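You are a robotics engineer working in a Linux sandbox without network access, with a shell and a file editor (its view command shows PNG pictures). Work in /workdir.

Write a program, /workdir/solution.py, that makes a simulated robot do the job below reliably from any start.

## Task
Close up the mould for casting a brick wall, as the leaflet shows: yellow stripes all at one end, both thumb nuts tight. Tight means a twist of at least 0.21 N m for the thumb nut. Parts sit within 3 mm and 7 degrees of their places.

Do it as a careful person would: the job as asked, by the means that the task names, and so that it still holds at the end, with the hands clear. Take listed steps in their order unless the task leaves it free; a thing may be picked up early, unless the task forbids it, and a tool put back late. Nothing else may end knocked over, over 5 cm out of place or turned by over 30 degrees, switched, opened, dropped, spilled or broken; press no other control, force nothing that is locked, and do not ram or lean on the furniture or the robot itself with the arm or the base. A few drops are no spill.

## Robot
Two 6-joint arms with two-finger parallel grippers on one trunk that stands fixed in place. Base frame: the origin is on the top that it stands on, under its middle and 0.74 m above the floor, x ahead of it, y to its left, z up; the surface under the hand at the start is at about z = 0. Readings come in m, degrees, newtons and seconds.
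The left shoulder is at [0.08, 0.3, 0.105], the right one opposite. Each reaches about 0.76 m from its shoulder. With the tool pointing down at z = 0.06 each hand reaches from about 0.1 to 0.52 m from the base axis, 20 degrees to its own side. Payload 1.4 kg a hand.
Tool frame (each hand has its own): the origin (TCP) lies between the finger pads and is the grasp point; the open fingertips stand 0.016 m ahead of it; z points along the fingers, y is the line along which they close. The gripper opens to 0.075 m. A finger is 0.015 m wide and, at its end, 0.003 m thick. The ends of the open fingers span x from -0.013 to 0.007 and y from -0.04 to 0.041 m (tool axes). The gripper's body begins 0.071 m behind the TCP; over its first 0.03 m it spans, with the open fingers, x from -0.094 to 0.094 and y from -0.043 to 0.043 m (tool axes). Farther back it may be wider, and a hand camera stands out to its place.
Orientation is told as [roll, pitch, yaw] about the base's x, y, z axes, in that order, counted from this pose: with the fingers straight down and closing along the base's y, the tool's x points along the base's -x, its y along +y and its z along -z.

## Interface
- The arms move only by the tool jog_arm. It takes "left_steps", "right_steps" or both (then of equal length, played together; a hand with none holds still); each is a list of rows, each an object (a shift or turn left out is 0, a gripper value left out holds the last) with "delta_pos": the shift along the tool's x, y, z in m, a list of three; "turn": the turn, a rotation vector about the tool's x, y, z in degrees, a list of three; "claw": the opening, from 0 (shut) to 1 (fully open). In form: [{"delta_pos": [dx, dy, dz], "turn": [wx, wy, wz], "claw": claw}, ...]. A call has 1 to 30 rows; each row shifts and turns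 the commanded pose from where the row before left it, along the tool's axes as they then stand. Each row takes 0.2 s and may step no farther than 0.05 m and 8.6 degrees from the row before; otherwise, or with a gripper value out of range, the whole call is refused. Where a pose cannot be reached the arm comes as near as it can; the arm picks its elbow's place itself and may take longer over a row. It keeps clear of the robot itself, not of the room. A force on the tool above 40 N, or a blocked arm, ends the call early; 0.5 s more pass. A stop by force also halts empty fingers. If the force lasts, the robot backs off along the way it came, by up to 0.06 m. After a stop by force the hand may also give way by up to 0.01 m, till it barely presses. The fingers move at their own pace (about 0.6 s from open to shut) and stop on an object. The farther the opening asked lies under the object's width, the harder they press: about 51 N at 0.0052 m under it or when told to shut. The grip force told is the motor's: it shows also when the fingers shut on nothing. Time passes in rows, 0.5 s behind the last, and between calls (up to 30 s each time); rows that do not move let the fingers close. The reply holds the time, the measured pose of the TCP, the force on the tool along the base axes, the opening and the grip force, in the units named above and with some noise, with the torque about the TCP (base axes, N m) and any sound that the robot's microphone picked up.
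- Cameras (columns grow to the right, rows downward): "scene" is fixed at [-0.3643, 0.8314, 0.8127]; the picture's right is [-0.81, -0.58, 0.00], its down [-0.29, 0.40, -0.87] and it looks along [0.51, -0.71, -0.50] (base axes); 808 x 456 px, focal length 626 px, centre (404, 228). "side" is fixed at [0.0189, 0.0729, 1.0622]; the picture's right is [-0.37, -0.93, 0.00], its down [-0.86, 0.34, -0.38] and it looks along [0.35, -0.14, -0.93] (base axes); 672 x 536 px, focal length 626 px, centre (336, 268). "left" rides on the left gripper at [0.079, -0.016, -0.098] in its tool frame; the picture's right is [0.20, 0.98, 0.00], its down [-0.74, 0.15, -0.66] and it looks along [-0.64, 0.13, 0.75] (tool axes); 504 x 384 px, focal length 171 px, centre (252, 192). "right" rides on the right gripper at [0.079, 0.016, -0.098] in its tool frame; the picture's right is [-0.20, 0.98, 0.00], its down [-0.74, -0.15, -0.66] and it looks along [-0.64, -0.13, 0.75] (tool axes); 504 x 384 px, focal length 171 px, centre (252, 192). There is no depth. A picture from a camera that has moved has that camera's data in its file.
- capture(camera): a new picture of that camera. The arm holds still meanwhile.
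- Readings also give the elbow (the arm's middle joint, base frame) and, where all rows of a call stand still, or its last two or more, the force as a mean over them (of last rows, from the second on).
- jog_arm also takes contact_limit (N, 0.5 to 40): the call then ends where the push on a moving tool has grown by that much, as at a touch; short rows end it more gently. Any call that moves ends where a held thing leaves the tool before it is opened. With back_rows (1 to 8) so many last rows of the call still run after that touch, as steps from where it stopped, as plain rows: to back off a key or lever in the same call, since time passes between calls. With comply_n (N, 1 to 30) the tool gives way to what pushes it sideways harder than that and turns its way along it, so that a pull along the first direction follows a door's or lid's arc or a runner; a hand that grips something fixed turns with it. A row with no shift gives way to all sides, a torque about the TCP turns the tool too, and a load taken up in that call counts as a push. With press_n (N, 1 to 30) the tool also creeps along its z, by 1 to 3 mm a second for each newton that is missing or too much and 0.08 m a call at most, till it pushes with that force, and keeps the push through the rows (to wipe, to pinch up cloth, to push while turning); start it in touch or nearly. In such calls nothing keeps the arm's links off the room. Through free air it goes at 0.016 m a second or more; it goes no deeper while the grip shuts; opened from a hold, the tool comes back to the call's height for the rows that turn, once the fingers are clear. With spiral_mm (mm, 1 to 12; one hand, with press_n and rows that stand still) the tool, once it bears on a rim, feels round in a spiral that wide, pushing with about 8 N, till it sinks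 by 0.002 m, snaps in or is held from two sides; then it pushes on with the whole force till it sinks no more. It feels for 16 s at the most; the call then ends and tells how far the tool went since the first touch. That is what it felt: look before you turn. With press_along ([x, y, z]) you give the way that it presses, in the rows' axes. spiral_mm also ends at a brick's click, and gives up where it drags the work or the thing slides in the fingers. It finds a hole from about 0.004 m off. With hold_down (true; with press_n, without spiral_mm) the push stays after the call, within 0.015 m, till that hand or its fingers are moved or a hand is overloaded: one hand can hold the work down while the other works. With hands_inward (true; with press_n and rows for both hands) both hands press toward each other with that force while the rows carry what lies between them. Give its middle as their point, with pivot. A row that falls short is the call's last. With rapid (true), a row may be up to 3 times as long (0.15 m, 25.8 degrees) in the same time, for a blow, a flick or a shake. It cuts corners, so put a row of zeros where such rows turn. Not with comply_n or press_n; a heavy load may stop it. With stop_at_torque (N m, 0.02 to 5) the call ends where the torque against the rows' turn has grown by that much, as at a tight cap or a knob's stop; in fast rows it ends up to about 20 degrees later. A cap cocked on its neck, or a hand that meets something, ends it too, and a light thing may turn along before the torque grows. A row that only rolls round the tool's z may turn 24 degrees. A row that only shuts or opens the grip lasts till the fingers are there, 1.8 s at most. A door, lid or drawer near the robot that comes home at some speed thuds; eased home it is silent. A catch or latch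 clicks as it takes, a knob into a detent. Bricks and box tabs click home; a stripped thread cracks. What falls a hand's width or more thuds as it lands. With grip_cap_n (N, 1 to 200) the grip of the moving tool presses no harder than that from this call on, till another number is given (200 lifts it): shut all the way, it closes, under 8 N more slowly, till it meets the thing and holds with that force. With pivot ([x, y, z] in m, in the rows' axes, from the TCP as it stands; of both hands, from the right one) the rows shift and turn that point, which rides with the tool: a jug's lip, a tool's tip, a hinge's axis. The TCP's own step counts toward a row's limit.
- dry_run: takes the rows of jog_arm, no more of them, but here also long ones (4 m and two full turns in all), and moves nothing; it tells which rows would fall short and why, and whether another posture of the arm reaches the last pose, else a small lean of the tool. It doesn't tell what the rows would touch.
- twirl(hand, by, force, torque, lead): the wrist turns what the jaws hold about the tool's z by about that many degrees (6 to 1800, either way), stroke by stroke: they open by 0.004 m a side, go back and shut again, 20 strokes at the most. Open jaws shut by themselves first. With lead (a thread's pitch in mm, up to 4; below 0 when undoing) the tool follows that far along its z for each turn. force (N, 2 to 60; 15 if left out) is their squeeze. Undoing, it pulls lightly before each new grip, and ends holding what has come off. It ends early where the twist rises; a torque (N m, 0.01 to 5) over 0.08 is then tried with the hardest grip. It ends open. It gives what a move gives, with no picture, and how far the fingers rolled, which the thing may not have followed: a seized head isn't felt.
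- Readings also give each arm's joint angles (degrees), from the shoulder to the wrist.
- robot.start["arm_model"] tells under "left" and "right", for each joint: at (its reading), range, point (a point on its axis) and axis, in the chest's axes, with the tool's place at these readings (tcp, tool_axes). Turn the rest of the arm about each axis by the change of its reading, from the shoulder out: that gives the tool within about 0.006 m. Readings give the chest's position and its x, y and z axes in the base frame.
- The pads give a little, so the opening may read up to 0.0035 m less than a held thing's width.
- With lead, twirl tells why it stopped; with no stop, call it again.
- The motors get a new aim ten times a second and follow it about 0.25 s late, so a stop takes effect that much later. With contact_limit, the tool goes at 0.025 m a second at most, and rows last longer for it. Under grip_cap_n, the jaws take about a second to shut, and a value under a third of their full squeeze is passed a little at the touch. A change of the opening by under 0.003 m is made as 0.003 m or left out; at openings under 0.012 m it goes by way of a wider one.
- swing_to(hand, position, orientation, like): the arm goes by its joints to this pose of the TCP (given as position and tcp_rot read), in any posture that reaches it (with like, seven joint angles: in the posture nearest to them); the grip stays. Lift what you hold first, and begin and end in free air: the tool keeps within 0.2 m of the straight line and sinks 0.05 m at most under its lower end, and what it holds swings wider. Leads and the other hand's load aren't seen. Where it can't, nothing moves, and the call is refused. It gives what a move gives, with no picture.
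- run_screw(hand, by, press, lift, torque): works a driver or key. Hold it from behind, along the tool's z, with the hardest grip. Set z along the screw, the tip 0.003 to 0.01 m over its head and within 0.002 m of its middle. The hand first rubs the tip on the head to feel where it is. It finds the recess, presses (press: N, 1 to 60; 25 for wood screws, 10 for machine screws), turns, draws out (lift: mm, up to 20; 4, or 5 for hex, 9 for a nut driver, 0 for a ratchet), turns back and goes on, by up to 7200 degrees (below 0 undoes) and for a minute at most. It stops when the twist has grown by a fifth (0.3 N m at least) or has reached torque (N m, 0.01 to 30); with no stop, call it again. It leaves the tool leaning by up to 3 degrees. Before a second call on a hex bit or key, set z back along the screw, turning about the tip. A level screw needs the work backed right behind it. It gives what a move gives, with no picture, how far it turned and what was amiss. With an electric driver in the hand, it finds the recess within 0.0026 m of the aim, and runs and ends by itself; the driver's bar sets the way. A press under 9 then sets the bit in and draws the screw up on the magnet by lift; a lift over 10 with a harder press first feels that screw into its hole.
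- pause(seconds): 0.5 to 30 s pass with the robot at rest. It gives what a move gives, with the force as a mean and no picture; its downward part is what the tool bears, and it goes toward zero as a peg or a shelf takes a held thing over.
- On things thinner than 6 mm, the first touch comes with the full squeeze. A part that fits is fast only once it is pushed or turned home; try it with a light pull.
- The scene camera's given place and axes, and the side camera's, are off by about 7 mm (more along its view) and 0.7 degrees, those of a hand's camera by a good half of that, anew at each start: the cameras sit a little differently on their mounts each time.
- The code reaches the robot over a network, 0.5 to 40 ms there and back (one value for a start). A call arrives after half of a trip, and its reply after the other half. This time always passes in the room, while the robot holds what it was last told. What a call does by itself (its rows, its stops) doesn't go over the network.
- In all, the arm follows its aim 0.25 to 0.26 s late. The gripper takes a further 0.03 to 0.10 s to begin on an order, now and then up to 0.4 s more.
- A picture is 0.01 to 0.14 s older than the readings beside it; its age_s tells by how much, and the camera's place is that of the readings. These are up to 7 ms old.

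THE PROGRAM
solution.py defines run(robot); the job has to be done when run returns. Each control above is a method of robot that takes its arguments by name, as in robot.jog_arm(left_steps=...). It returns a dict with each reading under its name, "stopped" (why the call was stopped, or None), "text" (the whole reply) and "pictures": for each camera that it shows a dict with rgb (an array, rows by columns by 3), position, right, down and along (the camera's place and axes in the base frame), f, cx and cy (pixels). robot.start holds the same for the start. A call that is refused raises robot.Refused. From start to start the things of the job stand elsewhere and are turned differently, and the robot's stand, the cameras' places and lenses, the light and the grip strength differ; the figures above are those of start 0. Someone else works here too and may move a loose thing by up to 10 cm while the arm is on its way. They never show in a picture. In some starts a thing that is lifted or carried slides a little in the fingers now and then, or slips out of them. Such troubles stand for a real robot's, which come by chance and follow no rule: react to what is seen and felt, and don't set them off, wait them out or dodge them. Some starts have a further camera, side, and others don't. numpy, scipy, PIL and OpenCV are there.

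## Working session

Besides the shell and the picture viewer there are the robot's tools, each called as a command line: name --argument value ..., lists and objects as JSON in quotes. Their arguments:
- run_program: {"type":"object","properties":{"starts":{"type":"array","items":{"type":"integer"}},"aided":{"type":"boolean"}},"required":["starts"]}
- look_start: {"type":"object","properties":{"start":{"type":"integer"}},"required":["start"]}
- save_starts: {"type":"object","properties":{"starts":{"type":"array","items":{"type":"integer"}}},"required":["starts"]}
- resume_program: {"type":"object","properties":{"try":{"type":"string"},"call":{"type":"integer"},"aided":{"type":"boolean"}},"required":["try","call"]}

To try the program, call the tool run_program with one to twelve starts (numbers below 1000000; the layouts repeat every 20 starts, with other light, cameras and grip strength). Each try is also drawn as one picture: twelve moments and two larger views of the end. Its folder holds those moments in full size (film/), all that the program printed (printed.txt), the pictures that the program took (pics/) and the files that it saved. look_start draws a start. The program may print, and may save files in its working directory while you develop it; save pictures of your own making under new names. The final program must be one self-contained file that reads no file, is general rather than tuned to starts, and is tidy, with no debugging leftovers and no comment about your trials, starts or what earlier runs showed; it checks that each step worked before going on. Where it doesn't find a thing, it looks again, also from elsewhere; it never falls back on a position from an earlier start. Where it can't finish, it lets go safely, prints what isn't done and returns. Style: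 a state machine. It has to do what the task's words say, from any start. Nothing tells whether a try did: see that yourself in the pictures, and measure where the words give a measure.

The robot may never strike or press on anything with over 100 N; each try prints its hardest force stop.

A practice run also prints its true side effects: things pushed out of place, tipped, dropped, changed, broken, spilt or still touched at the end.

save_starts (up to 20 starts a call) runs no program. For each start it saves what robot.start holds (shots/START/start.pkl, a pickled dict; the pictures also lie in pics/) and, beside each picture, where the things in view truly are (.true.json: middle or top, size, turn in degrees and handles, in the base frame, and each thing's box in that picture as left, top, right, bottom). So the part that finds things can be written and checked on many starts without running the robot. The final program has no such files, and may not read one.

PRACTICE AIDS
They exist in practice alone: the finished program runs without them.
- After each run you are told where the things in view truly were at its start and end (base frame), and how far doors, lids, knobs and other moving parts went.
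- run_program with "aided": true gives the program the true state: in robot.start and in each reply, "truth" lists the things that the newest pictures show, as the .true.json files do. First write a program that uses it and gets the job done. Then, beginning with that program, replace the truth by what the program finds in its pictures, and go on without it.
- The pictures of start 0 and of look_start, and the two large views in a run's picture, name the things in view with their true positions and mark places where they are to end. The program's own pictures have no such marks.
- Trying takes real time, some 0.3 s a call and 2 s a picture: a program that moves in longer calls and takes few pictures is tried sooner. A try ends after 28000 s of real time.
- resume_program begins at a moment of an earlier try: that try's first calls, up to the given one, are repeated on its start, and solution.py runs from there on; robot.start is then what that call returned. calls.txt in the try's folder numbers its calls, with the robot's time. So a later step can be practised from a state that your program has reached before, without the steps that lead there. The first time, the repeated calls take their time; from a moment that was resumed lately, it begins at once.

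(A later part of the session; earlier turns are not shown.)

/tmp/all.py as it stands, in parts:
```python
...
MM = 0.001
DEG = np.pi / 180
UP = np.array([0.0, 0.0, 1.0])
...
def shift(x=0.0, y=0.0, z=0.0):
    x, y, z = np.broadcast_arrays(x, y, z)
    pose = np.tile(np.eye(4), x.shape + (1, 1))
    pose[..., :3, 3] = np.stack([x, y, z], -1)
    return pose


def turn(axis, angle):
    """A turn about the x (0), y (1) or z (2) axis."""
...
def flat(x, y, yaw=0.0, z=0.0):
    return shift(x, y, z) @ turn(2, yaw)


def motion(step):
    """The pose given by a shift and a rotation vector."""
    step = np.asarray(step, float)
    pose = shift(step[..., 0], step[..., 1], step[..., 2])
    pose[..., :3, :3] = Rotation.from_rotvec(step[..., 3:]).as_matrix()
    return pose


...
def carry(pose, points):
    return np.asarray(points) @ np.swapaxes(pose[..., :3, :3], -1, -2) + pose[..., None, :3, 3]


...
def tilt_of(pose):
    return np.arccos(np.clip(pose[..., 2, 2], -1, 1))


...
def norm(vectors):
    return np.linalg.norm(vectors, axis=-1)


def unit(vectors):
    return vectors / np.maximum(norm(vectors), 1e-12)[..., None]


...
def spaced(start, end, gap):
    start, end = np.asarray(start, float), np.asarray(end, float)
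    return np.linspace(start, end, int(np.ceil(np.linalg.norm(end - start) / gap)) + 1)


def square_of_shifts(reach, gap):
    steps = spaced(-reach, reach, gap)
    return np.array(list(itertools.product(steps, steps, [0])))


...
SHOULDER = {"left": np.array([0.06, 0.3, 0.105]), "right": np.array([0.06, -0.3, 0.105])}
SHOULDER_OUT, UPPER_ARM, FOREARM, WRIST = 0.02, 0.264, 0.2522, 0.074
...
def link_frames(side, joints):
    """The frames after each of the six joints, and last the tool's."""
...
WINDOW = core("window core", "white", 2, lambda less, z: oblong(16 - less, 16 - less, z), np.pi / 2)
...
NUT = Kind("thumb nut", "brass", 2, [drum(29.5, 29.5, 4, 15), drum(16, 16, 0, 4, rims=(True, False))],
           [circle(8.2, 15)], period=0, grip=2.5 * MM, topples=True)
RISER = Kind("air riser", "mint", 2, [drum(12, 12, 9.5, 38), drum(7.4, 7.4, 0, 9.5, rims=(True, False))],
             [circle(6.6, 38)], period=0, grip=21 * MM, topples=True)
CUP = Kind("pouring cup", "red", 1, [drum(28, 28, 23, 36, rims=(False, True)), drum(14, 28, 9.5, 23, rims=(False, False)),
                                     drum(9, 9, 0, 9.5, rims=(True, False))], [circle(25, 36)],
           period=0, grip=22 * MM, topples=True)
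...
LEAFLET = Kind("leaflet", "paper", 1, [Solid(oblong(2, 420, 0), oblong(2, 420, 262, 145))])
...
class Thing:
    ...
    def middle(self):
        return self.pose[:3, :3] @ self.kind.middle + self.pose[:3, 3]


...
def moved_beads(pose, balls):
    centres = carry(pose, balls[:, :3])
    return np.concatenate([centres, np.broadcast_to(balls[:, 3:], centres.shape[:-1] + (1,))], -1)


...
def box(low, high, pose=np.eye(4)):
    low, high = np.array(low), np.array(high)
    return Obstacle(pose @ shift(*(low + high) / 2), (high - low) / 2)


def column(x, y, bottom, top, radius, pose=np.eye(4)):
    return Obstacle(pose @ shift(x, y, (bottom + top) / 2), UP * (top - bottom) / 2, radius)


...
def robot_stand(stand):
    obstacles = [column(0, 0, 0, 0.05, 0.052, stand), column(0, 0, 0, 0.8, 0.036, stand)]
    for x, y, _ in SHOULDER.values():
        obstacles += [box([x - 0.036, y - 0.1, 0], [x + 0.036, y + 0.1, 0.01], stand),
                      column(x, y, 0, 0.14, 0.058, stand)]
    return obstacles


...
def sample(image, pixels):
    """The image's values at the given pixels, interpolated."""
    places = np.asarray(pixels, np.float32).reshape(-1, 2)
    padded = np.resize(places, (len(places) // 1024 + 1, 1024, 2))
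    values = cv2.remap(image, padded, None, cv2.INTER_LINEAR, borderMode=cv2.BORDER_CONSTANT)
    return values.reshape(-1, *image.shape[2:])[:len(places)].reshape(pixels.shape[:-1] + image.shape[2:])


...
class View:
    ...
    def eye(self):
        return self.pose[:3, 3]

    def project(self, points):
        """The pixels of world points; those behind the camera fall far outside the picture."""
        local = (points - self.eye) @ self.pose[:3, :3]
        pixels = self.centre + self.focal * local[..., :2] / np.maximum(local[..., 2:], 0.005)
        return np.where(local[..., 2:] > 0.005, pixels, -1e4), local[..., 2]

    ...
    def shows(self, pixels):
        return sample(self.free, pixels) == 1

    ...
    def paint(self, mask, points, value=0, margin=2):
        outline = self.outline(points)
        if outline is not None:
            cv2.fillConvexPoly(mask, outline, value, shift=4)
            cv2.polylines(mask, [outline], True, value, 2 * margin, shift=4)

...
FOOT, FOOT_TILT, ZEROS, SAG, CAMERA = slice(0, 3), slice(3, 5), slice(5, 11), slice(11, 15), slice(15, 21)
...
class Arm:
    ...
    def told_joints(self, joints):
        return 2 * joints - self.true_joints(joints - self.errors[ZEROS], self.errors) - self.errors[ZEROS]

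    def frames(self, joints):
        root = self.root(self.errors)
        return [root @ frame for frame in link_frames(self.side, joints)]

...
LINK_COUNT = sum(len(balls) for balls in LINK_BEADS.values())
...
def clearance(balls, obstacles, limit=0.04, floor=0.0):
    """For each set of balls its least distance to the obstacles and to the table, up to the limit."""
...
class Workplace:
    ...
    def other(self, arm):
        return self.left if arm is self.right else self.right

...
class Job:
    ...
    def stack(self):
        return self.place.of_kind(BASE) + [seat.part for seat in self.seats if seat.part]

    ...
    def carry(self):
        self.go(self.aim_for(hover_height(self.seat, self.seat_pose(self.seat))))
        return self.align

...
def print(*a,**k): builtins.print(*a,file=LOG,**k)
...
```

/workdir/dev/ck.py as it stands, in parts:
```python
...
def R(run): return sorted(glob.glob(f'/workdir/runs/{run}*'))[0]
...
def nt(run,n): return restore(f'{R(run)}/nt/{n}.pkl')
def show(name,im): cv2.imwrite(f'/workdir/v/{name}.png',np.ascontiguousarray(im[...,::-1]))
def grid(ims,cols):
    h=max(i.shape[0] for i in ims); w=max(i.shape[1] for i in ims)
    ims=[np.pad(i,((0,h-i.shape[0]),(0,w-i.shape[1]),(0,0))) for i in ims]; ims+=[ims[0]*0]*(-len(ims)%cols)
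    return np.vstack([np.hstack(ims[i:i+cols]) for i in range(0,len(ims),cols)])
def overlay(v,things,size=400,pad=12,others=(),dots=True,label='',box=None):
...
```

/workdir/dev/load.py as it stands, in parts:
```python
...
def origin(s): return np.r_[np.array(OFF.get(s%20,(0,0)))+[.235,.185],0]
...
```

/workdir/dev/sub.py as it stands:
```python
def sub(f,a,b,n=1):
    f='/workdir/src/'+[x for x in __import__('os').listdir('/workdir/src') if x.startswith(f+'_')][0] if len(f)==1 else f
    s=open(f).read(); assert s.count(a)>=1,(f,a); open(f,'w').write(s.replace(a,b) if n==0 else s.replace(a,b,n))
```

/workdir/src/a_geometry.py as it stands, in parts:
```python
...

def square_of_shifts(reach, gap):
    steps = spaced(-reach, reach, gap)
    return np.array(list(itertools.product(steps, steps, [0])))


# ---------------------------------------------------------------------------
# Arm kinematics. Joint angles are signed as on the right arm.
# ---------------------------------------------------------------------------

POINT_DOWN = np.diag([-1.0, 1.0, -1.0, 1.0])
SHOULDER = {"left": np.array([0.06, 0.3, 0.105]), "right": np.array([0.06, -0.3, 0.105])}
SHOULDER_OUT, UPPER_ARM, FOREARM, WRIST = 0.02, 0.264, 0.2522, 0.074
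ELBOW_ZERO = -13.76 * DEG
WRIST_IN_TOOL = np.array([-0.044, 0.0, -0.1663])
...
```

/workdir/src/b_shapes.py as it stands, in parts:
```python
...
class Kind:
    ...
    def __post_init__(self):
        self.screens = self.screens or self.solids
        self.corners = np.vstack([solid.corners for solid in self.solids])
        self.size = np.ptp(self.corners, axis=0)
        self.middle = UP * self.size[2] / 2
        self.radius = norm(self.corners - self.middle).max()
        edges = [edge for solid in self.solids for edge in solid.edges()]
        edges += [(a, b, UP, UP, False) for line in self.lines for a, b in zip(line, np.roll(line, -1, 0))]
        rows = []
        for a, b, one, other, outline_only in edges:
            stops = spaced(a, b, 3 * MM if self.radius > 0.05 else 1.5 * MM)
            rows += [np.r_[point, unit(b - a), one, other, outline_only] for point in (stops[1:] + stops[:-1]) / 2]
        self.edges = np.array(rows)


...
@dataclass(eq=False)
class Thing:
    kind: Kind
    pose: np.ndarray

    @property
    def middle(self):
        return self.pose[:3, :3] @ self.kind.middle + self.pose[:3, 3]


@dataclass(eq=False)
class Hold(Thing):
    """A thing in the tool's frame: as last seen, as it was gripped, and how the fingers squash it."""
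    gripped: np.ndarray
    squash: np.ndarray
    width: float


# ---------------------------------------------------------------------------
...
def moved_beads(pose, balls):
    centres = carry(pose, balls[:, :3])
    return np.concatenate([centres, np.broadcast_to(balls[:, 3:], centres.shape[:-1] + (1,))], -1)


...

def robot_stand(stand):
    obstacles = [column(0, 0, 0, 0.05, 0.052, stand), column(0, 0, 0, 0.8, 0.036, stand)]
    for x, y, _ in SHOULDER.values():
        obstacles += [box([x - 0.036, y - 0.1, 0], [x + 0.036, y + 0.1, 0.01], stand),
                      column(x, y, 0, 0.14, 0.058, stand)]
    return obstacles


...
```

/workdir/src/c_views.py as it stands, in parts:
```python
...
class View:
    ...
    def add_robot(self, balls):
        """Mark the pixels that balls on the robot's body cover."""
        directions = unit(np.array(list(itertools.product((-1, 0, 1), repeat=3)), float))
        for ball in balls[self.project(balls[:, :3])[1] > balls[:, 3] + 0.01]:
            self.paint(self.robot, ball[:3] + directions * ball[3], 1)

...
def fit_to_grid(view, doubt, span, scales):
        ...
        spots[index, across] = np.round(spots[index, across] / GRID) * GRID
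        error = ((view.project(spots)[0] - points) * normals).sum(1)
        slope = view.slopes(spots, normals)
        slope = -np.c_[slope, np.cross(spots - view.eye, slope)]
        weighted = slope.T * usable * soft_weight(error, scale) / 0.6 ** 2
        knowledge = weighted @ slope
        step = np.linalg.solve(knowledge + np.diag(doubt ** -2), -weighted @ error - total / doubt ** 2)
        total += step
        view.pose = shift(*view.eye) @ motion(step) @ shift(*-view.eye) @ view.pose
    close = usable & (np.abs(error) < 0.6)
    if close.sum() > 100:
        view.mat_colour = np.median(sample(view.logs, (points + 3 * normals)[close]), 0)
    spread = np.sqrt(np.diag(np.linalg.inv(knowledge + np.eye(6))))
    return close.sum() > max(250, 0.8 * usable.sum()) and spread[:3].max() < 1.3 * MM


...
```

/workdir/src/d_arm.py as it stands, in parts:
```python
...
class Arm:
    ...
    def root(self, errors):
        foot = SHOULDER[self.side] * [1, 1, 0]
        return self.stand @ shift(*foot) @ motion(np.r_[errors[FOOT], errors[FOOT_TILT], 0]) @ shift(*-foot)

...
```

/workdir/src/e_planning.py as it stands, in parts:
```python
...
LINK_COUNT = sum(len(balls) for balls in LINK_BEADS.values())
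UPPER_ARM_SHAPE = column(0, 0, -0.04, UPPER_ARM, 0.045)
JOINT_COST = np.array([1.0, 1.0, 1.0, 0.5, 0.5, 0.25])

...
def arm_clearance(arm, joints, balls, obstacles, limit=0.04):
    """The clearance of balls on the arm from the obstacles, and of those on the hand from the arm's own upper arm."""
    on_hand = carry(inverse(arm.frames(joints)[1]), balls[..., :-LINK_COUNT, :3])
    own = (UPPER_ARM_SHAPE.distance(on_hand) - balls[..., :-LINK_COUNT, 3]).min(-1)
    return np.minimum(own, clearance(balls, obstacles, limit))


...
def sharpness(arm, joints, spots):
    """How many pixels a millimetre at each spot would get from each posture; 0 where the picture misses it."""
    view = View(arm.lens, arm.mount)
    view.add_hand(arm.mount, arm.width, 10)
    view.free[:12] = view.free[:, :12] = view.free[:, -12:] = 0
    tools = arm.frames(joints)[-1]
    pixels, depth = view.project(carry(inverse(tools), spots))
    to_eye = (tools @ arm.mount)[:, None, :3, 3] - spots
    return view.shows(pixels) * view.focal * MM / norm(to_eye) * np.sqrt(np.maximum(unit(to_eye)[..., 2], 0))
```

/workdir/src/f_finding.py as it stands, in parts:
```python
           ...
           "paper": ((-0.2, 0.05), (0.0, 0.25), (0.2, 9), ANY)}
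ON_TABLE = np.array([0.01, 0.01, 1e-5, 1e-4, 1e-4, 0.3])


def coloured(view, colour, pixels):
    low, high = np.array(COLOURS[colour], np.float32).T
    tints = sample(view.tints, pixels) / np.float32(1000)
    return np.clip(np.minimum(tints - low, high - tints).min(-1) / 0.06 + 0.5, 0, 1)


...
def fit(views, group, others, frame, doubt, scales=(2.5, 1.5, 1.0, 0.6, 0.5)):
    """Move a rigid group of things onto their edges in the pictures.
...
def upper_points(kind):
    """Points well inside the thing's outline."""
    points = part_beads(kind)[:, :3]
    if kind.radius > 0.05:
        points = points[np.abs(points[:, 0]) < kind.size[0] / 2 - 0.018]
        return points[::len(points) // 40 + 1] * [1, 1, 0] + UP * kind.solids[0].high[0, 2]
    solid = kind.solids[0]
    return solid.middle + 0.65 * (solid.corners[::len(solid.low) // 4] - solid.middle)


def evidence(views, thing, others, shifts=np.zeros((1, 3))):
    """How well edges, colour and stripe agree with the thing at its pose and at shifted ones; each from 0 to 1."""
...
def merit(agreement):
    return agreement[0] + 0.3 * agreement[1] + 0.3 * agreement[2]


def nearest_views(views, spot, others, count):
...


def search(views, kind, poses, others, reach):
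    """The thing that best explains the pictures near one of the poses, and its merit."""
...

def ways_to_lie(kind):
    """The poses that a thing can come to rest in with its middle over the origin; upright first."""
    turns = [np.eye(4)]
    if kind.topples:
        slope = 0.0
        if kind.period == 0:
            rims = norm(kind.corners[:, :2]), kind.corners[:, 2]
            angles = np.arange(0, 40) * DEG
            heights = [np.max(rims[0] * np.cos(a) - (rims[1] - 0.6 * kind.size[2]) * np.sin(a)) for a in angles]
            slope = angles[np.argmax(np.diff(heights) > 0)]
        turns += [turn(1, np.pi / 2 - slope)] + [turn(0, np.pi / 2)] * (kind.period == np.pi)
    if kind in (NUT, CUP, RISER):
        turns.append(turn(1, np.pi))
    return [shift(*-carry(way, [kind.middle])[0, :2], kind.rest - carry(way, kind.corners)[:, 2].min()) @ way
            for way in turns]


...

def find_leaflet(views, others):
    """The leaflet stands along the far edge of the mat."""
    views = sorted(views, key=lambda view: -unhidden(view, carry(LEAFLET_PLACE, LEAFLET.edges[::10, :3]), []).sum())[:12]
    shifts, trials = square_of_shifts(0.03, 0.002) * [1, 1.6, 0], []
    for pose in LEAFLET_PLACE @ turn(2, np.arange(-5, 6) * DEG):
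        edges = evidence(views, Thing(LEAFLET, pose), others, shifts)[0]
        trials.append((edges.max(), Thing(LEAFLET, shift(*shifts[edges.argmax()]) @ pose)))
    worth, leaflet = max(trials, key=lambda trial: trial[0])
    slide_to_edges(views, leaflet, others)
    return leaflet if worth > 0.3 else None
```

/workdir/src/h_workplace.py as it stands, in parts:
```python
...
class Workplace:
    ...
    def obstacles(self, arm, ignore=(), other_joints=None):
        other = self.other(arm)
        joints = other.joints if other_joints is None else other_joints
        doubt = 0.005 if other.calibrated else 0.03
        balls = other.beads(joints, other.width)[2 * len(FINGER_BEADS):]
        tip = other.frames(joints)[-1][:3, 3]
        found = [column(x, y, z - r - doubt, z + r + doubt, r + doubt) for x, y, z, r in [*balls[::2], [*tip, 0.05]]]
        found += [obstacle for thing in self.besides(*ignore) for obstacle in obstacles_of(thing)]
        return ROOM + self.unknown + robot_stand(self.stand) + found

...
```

```bash
cd /workdir && export OMP_NUM_THREADS=1 OPENBLAS_NUM_THREADS=1; sed -n '/slipped out/,/inspect lower/p' runs/025_start129/log.txt | grep -v '^\[\|reach' | sed 's/  */ /g; s/\[ /[/g' | cut -c1-130 | head -32; cat > dev/t2.py <<'E'
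exec(open('/workdir/dev/ck.py').read())
L=[('025_start129',n) for n in sorted(int(os.path.basename(f)[:-4]) for f in glob.glob(R('025_start129')+'/nt/*.pkl')) if 541<n<596]
print(L)
L=L[:4]+L[4:5]+L[-2:]+[('024_start120',321),('025_start128',283),('024_start122',314),('025_start129',139),('025_start130',168)]
show('a',grid([overlay(v,T,label=f'{r[-3:]} {n} {tag}',pad=25,size=320) for r,n in L for v,tag,T in [nt(r,n)]],4))
E
python3 dev/t2.py
```

```text
Trouble: the air riser slipped out of the right hand.
 searched [-145.4 -484.5 94.6 -244.5] [] [('air riser', 90, 'T[-0.4 -1.1 -0.0] 90')]
== air riser right 18.0 lean 82 relay
 554 approach 0.64 0.70 [-0.6 0.1 -0.0] T[-0.4 -0.9 -0.0] 90
 at grasp [-0.5 -0.8 -1.1 0.3 -0.0 0.0] [0.1 1.1 0.1]
 557 grip 0.69 w10.8 tw0.4 [0.8 -0.8] [27.2 -0.5 16.4]
== air riser left 4.2 lean 45 
 570 approach 0.66 0.71 [5.1 0.1 0.0] T[-0.0 0.6 -0.0] 90
 [stop] 571 jog_arm stopped in row 9 (left hand): the force on the tool changed by as much as was asked; the commanded pose now li
 at grasp [-0.1 2.0 -0.6 0.1 0.0 0.3] [-0.4 0.9 2.1]
 574 grip 0.85 w11.2 tw-0.2 [1.7 3.7] [-15.5 0.5 31.5]
 578 sight 0.93 0.38 [-0.2 0.4] [0.3 -0.2 0.2 0.0 -0.0 -0.0] [1.2 -1.1 18.3 -0.0 -0.1 0.0] T[0.2 2.0 -5.8] 0
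 581 sight 0.92 0.38 [0.1 0.1] [0.2 -0.2 0.1 0.0 -0.0 -0.0] [0.9 -0.1 15.1 -0.1 -0.5 0.0] T[0.0 1.2 -5.5] 0
 584 sight 0.92 0.37 [-0.0 -0.0] [0.3 -0.2 0.1 0.0 -0.0 -0.0] [1.0 0.8 14.5 0.2 -0.6 0.0] T[0.5 1.8 -5.9] 0
 first [0.9 1.4 7.1 0.2 -0.6 0.0] [-1.5 -2.2 1.5]
 down [1.3 1.0 5.1 0.2 -1.0 -0.0] [0.1 0.4 4.1]
 down [2.5 0.6 5.0 0.1 -1.6 0.0] [-0.2 0.5 5.1]
 589 sight 0.94 0.35 [0.1 0.1] [0.2 -0.1 0.1 0.0 -0.0 -0.0] [1.5 1.5 5.5 0.1 -1.8 -0.0] T[0.0 1.2 -5.9] 1
 594 released 0.72 [-0.2 -0.2 0.0 -0.0 -0.0 -0.0] T[0.6 -0.5 -0.4] 0
== air riser right 0.2 lean 8 
 598 approach 0.79 0.78 [-0.5 0.0 0.0] T[-0.0 -0.2 -0.0] 0
 at grasp [-0.4 -0.6 -2.3 -0.1 0.3 0.1] [0.8 0.3 0.1]
 601 grip 0.73 w11.2 tw-0.0 [0.7 -1.0] [-6.6 -0.3 36.3]
 604 sight 0.82 0.70 [0.3 -0.0] [0.5 0.5 0.4 -0.0 0.0 -0.0] [-0.2 1.1 17.5 0.2 -0.5 0.0] T[-0.8 0.4 -1.0] 0
 606 sight 0.82 0.78 [-0.1 0.1] [0.3 0.5 0.3 -0.0 -0.1 -0.0] [-1.2 -0.7 13.3 0.1 -0.2 -0.0] T[0.3 0.1 -0.7] 0
 608 sight 0.82 0.80 [0.1 -0.1] [0.3 0.6 0.3 -0.1 -0.1 -0.0] [-0.7 0.2 11.7 -0.2 0.1 0.0] T[-0.0 0.6 -0.1] 1
 first [-0.4 -0.3 6.3 0.1 0.2 -0.0] [0.0 -0.1 1.1]
 down [-0.4 -0.1 1.0 0.2 0.2 -0.0] [-0.5 0.9 -0.5]
 down [-0.4 -0.6 -0.2 0.1 0.3 -0.0] [0.4 -2.4 7.2]
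 612 sight 0.80 0.83 [-0.0 0.0] [0.3 0.5 0.3 -0.0 0.0 -0.0] [-0.1 -0.8 0.3 -0.0 0.4 -0.0] T[0.8 -0.5 -0.7] 1
 616 released 0.81 [-0.4 -0.2 -0.0 0.0 -0.0 0.0] T[-0.7 0.1 -0.4] 0
== pouring cup right 6.1 lean 68 
[('025_start129', 554), ('025_start129', 557), ('025_start129', 570), ('025_start129', 574), ('025_start129', 578), ('025_start129', 581), ('025_start129', 584), ('025_start129', 589), ('025_start129', 594)]
```

View /workdir/v/a.png

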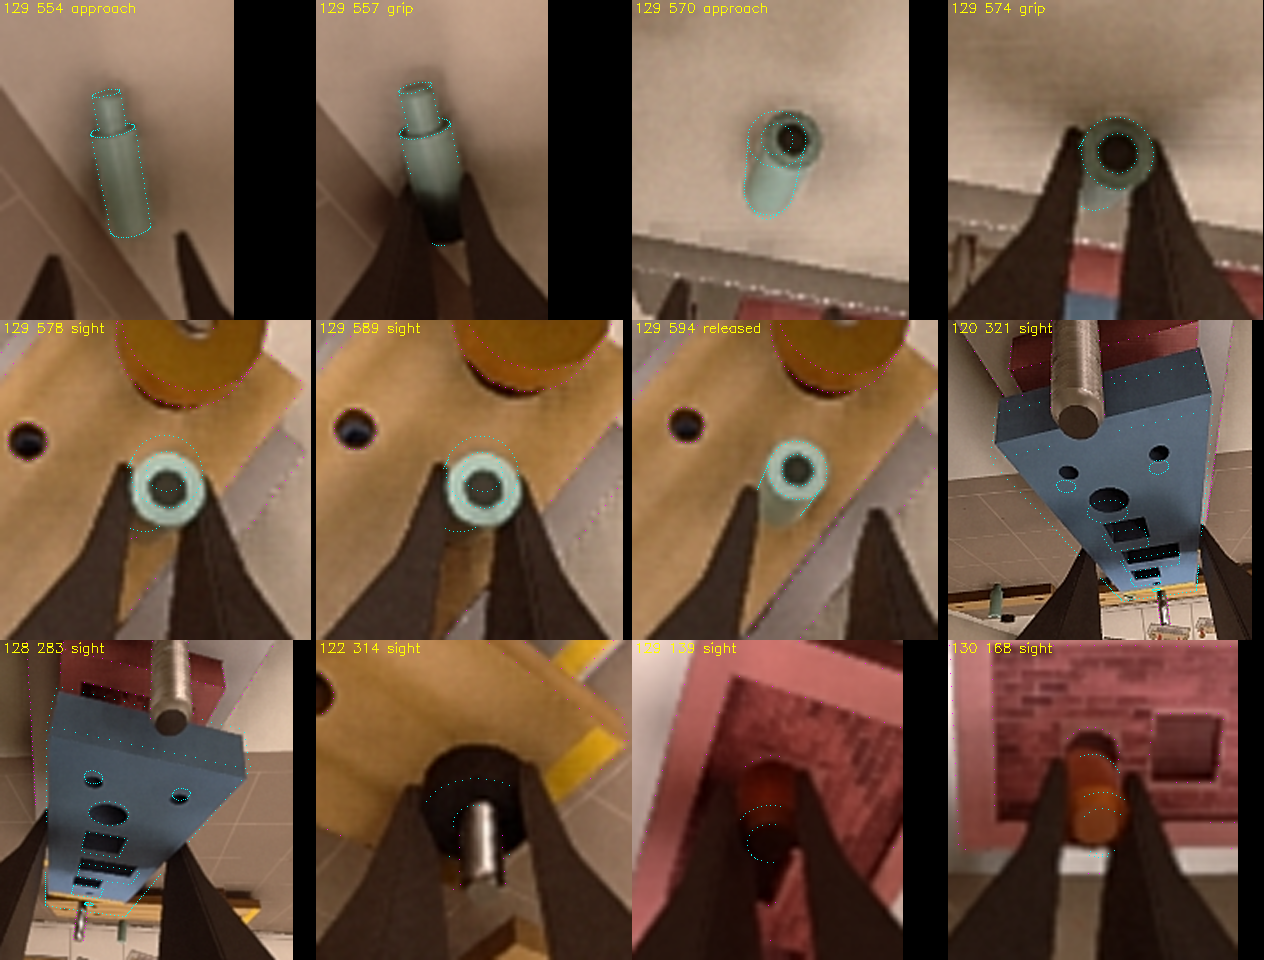

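```bash
cd /workdir && export OMP_NUM_THREADS=1 OPENBLAS_NUM_THREADS=1; cat > dev/t2.py <<'E'
exec(open('/workdir/dev/ck.py').read())
ns=sorted(int(os.path.basename(f)[:-4]) for f in glob.glob(R('025_start129')+'/im/*.png')); ns=[n for n in ns if 638<n<660][:3]; print(ns)
ims=[cv2.imread(R('025_start129')+f'/im/{n}.png') for n in ns]
ns=sorted(int(os.path.basename(f)[:-4]) for f in glob.glob(R('025_start130')+'/im/*.png')); ns=[n for n in ns if 258<n<300][:3]; print(ns)
ims+=[cv2.imread(R('025_start130')+f'/im/{n}.png') for n in ns]
show('a',grid(ims,3))
E
python3 dev/t2.py
```

```text
[640, 642, 644]
[263, 266, 269]
```

View /workdir/v/a.png

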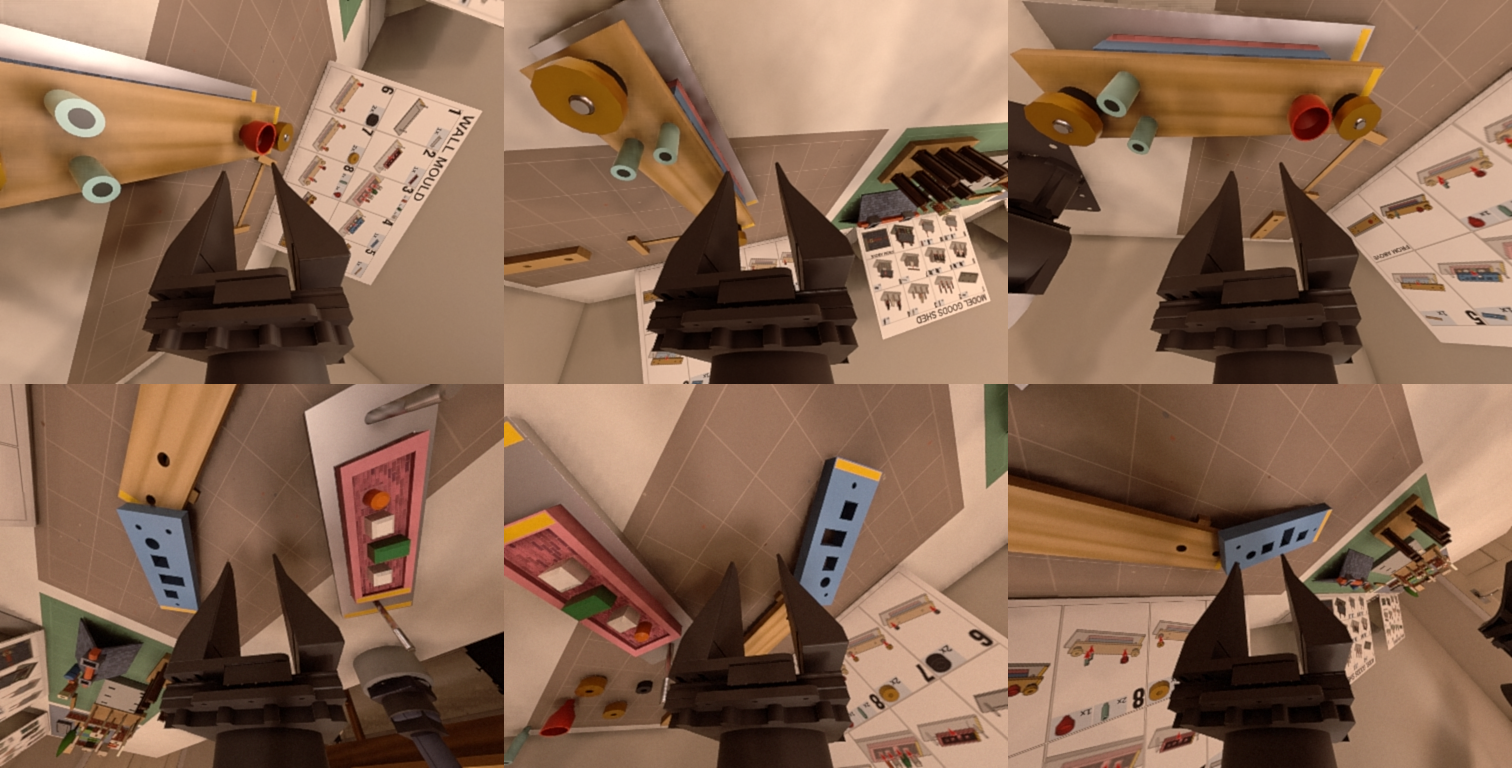

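```bash
cd /workdir && grep -B3 -A2 'missed the air' runs/025_start123/log.txt | cut -c1-140; grep -h 'at grasp' runs/025_*/log.txt | sed 's/[][]/ /g' | awk '{d=sqrt($3*$3+$4*$4+$5*$5); if(d>2.6) print}' | sed 's/  */ /g'; cat dev/sub.py; cp -r src dev/src_025; python3 - <<'E'
exec(open('/workdir/dev/sub.py').read())
import re,glob
for f in glob.glob('/workdir/src/[f-j]_*.py'):
    s=open(f).read(); s=s.replace('kind.radius > 0.05','kind.large'); open(f,'w').write(s)
# shapes
sub('b','''        self.radius = norm(self.corners - self.middle).max()
''','''        self.radius = norm(self.corners - self.middle).max()
        self.large = self.radius > 0.05
''')
sub('b','3 * MM if self.radius > 0.05 else','3 * MM if self.large else')
sub('b','''class Thing:
    kind: Kind
    pose: np.ndarray
''','''class Thing:
    """A part and its pose; askew if it is not known to rest flat on something."""
    kind: Kind
    pose: np.ndarray
    askew: bool = field(default=False, kw_only=True)
''')
sub('b','''        return self.pose[:3, :3] @ self.kind.middle + self.pose[:3, 3]
''','''        return self.pose[:3, :3] @ self.kind.middle + self.pose[:3, 3]

    @property
    def corners(self):
        return carry(self.pose, self.kind.corners)

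    @property
    def foot(self):
        """The point under its middle at the height of its lowest corner."""
        return np.r_[self.middle[:2], self.corners[:, 2].min()]
''')
sub('b','''def robot_stand(stand):
    obstacles = [column(0, 0, 0, 0.05, 0.052, stand), column(0, 0, 0, 0.8, 0.036, stand)]
    for x, y, _ in SHOULDER.values():
        obstacles += [box([x - 0.036, y - 0.1, 0], [x + 0.036, y + 0.1, 0.01], stand),
                      column(x, y, 0, 0.14, 0.058, stand)]
    return obstacles
''','''def robot_stand(stand, foot_height):
    obstacles = [column(0, 0, 0, 0.05, 0.052, stand), column(0, 0, 0, 0.8, 0.04, stand)]
    for x, y, _ in SHOULDER.values():
        obstacles += [box([x - 0.037, y - 0.104, 0], [x + 0.037, y + 0.104, foot_height], stand),
                      column(x, y, 0, 0.14, 0.055, stand)]
    return obstacles


# What the robot itself keeps its hands out of, going by its own readings.
GUARDED_STAND = robot_stand(np.eye(4), 0.054)
UPPER_ARM_SHAPE = [column(-0.005, 0, -0.04, UPPER_ARM, 0.036)]
''')
sub('h','robot_stand(self.stand)','robot_stand(self.stand, 0.012)')
# planning
sub('e','UPPER_ARM_SHAPE = column(0, 0, -0.04, UPPER_ARM, 0.045)\n','')
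sub('e','''    """The clearance of balls on the arm from the obstacles, and of those on the hand from the arm's own upper arm."""
    on_hand = carry(inverse(arm.frames(joints)[1]), balls[..., :-LINK_COUNT, :3])
    own = (UPPER_ARM_SHAPE.distance(on_hand) - balls[..., :-LINK_COUNT, 3]).min(-1)
    return np.minimum(own, clearance(balls, obstacles, limit))
''','''    """The clearance of balls on the arm from the obstacles, and of the hand from the robot's own body."""
    true, told = arm.frames(joints), link_frames(arm.side, arm.told_joints(joints))
    hand = moved_beads(inverse(true[-1]), balls[..., :-LINK_COUNT, :])
    own = [clearance(moved_beads(inverse(frames[1]) @ frames[-1], hand), UPPER_ARM_SHAPE, limit, -1) for frames in (true, told)]
    own.append(clearance(moved_beads(told[-1], hand), GUARDED_STAND, limit, -1))
    return np.min([*own, clearance(balls, obstacles, limit)], 0)
''')
sub('b','''    centres = carry(pose, balls[:, :3])
    return np.concatenate([centres, np.broadcast_to(balls[:, 3:], centres.shape[:-1] + (1,))], -1)''','''    centres = carry(pose, balls[..., :3])
    return np.concatenate([centres, np.broadcast_to(balls[..., 3:], centres.shape[:-1] + (1,))], -1)''')
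sub('e','''would get from each posture; 0 where the picture misses it."""''','''would get from each posture; 0 if it is out of view or too near."""''')
sub('e','''    return view.shows(pixels) * view.focal * MM / norm(to_eye) * np.sqrt(np.maximum(unit(to_eye)[..., 2], 0))''',
'''    sharp = view.focal * MM / norm(to_eye) * np.sqrt(np.maximum(unit(to_eye)[..., 2], 0))
    return sharp * view.shows(pixels) * (norm(to_eye) > 0.11)''')
sub('a','''def square_of_shifts(reach, gap):
    steps = spaced(-reach, reach, gap)
    return np.array(list(itertools.product(steps, steps, [0])))
''','''def square_of_shifts(reach, gap):
    steps = spaced(-reach, reach, gap)
    return np.array(list(itertools.product(steps, steps, [0])))


def cube_of_shifts(reach, count):
    return np.array(list(itertools.product(np.linspace(-reach, reach, count), repeat=3)))


def about(point, pose):
    """The same turn and shift, made about a point instead of the origin."""
    return shift(*point) @ pose @ shift(*-point)
''')
sub('c','view.pose = shift(*view.eye) @ motion(step) @ shift(*-view.eye) @ view.pose','view.pose = about(view.eye, motion(step)) @ view.pose')
sub('c','directions = unit(np.array(list(itertools.product((-1, 0, 1), repeat=3)), float))','directions = unit(cube_of_shifts(1, 3))')
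sub('d','''        foot = SHOULDER[self.side] * [1, 1, 0]
        return self.stand @ shift(*foot) @ motion(np.r_[errors[FOOT], errors[FOOT_TILT], 0]) @ shift(*-foot)''','''        return self.stand @ about(SHOULDER[self.side] * [1, 1, 0], motion(np.r_[errors[FOOT], errors[FOOT_TILT], 0]))''')
# finding
s=open('/workdir/src/f_finding.py').read()
a=s.index('def ways_to_lie'); b=s.index('def find_leaflet')
new='''def tumble(views, thing, others, random):
    """The thing in the nearby pose, however tilted or raised, that best explains the pictures; and the share found."""
    kind = thing.kind
    rounds = (((20, 7, 100, 12), (9, 7, 120, 5), (4, 5, 100, 2)) if kind.large
              else ((18, 13, 10, 0), (5, 5, 600 if kind.period else 250, 120), (2.5, 5, 100, 12)))
    seeds = [shift(z=0.012) @ thing.pose]
    for reach, steps, count, spread in rounds:
        shifts, trials = cube_of_shifts(reach * MM, steps), []
        spins = random.normal(0, spread * DEG, (count, 3)) * ([1.3, 1, 0.4] if kind.large else 1)
        for seed, spin in zip(itertools.cycle(seeds), spins):
            trial = Thing(kind, seed @ about(kind.middle, motion(np.r_[0, 0, 0, spin])))
            agreement = evidence(views, trial, others, shifts)
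            merits = merit(agreement) + (reach > 10) * agreement[1] - (trial.foot[2] + shifts[:, 2] < -2.5 * MM)
            trials.append((merits.max(), shift(*shifts[merits.argmax()]) @ trial.pose))
        seeds = [pose for _, pose in sorted(trials, key=lambda trial: -trial[0])[:8]]
    results = []
    for pose in seeds:
        trial = Thing(kind, pose, askew=True)
        found, _ = fit(views, [trial], others, shift(*trial.middle), ANYHOW, (4, 3, 2.5, 1.5, 1.0, 0.7, 0.6, 0.5))
        results.append((found + merit(evidence(views, trial, others))[0], trial, found))
    return max(results, key=lambda result: result[0])[1:]


def ways_to_lie(kind):
    """The poses that a thing can come to rest in with its middle over the origin; upright first."""
    turns = [np.eye(4)]
    if kind.topples:
        slope = 0.0
        if kind.period == 0:
            rims = norm(kind.corners[:, :2]), kind.corners[:, 2]
            angles = np.arange(0, 40) * DEG
            heights = [np.max(rims[0] * np.cos(a) - (rims[1] - 0.6 * kind.size[2]) * np.sin(a)) for a in angles]
            slope = angles[np.argmax(np.diff(heights) > 0)]
        turns += [turn(1, np.pi / 2 - slope)] + [turn(0, np.pi / 2)] * (kind.period == np.pi)
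    if kind in (NUT, CUP, RISER):
        turns.append(turn(1, np.pi))
    return [shift(*-Thing(kind, way).foot) @ way for way in turns]


def poses_near(kind, spot, yaw):
    """Poses in which a thing may rest with its foot at the spot."""
    if kind.large:
        return flat(*spot[:2], yaw + np.array([-3, -1.5, 0, 1.5, 3]) * DEG, spot[2])
    poses = []
    for way in ways_to_lie(kind):
        span = (np.pi if kind.period else 2 * np.pi) if 0.1 < tilt_of(way) < 3 else kind.period
        poses += list(flat(*spot[:2], np.arange(0, span + 1e-3 * (span == 0), 15 * DEG), spot[2]) @ way)
    return poses


def floor_under(things, spots):
    """The height of the uppermost flat top at each spot."""
    floor = np.zeros(spots.shape[:-1])
    for thing in (thing for thing in things if thing.kind.large and thing.kind is not LEAFLET):
        local = carry(inverse(thing.pose), spots)[..., :2]
        for solid in (solid for solid in thing.kind.screens if not solid.round):
            over = (np.abs(local - solid.middle[:2]) < solid.half[:2]).all(-1)
            floor = np.maximum(floor, over * (thing.pose[2, 3] + solid.high[0, 2]))
    return floor


def colour_map(views, colour, spots, raised, others):
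    """How much of the pictures' weight says that each spot has this colour; raised spots lie on top of the others."""
    votes, weights = np.zeros(spots.shape[:2]), np.zeros(spots.shape[:2])
    for view in views:
        on_top, beside = (view.free * (1 - view.robot) for _ in range(2))
        for thing in others:
            for free in (beside,) if thing.kind.large else (beside, on_top):
                view.paint(free, carry(thing.pose, thing.kind.solids[0].corners), 0, 1)
        pixels, distance = view.project(spots)[0], norm(spots - view.eye)
        weight = (np.where(raised, sample(on_top, pixels), sample(beside, pixels)) == 1) * view.eye[2] * 0.2 ** 2 / distance ** 3
        votes += weight * coloured(view, colour, pixels)
        weights += weight
    return np.float32(votes / (weights + 0.03))


def footprint_filter(length, width, x, yaw, gap, radius):
    """Weights that favour a colour on an oblong and not round it."""
    steps = np.arange(-round(radius / gap), round(radius / gap) + 1) * gap
    along = steps[:, None] * np.cos(yaw) + steps * np.sin(yaw) - x
    across = steps * np.cos(yaw) - steps[:, None] * np.sin(yaw)
    outside = np.maximum(np.abs(along) - length / 2, np.abs(across) - width / 2)
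    inside, ring = outside < 0, (outside > 0.002) & (outside < 0.012)
    return np.float32(inside / inside.sum() - 0.8 * ring / ring.sum())


def likely_places(views, kind, others, span, floor):
    """Places for the foot and yaws where the colour suggests a thing of this kind, the likeliest first."""
    gap = 3 * MM if kind.large else 2 * MM
    x, y = (np.arange(low, high, gap) for low, high in span.T)
    feet = np.stack(np.broadcast_arrays(x[:, None], y, floor or 0.0), -1)
    raised = False
    if floor is None:
        feet[..., 2] = floor_under(others, feet)
        raised = feet[..., 2] > 0
    spots = feet + UP * (kind.solids[0].high[0, 2] if kind.large or kind is WINDOW else 0.6 * kind.size[2])
    body = colour_map(views, kind.colour, spots, raised, others)
    stripe = colour_map(views, "yellow", spots, raised, others) if kind.stripe else None
    yaws = np.arange(0, kind.period, 4 * DEG) if kind.large else [0]
    length, width = kind.size[:2] if kind.large else [0.85 * kind.size[0]] * 2
    scores = []
    for yaw in yaws:
        shape = yaw, gap, kind.radius + 0.014
        scores.append(cv2.filter2D(body, -1, footprint_filter(length, width, 0, *shape), borderType=0))
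        if kind.stripe:
            scores[-1] += 0.7 * cv2.filter2D(stripe, -1, footprint_filter(0.008, width, kind.stripe, *shape), borderType=0)
    best, which = np.max(scores, 0), np.argmax(scores, 0)
    while best.max() > 0.06:
        at = np.unravel_index(best.argmax(), best.shape)
        foot, yaw, score = feet[at].copy(), yaws[which[at]], best[at]
        if floor is None and kind.large:
            foot[2] = floor_under(others, carry(flat(*foot[:2], yaw), upper_points(kind))).max()
        best[norm((feet - foot)[..., :2]) < 0.018] = 0
        yield foot, yaw, score


def find(views, kind, others, count, span, floor=None):
    """The likeliest things of a kind besides the others, each with its merit.

    They rest on a floor of the given height or, if none is given, on whatever lies there.
    """
    results = []
    for foot, yaw, score in itertools.islice(likely_places(views, kind, others, span, floor), count):
        close = nearest_views(views, foot + UP * kind.solids[0].high[0, 2], others, 7)
        if close:
            thing, worth = search(close, kind, poses_near(kind, foot, yaw), others, 0.0075)
            results.append((thing, worth + 0.3 * min(score, 0.5)))
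    chosen = []
    for thing, worth in sorted(results, key=lambda result: -result[1]):
        if all(norm(thing.middle - other.middle) > 0.012 for other in [*others, *(other for other, _ in chosen)]):
            chosen.append((thing, worth))
    return chosen


'''
s=s[:a]+new+s[b:]
s=s.replace("ON_TABLE = np.array([0.01, 0.01, 1e-5, 1e-4, 1e-4, 0.3])\n","ON_TABLE = np.array([0.01, 0.01, 1e-5, 1e-4, 1e-4, 0.3])\nANYHOW = np.array([0.005, 0.005, 0.005, 0.15, 0.15, 0.15])\n")
open('/workdir/src/f_finding.py','w').write(s)
E
```

```text
[551 838s] grip
   [stop] 552 jog_arm stopped in row 9 (right hand): the force on the tool changed by as much as was asked; the commanded pose now lies on t
  at grasp [-4.0 -0.2 -3.3  1.2 -0.7  0.6] [0.6 0.5 0.9]
Trouble: the fingers missed the air riser.
[553 842s] recover
[554 844s] choose
 at grasp -4.0 -0.2 -3.3 1.2 -0.7 0.6 0.6 0.5 0.9 
 at grasp -0.8 -0.5 -3.0 0.4 -0.3 -0.3 -1.7 6.5 3.0 
 at grasp 1.5 -0.8 2.2 -0.0 -0.1 -0.2 0.5 2.6 0.5 
def sub(f,a,b,n=1):
    f='/workdir/src/'+[x for x in __import__('os').listdir('/workdir/src') if x.startswith(f+'_')][0] if len(f)==1 else f
    s=open(f).read(); assert s.count(a)>=1,(f,a); open(f,'w').write(s.replace(a,b) if n==0 else s.replace(a,b,n))
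```

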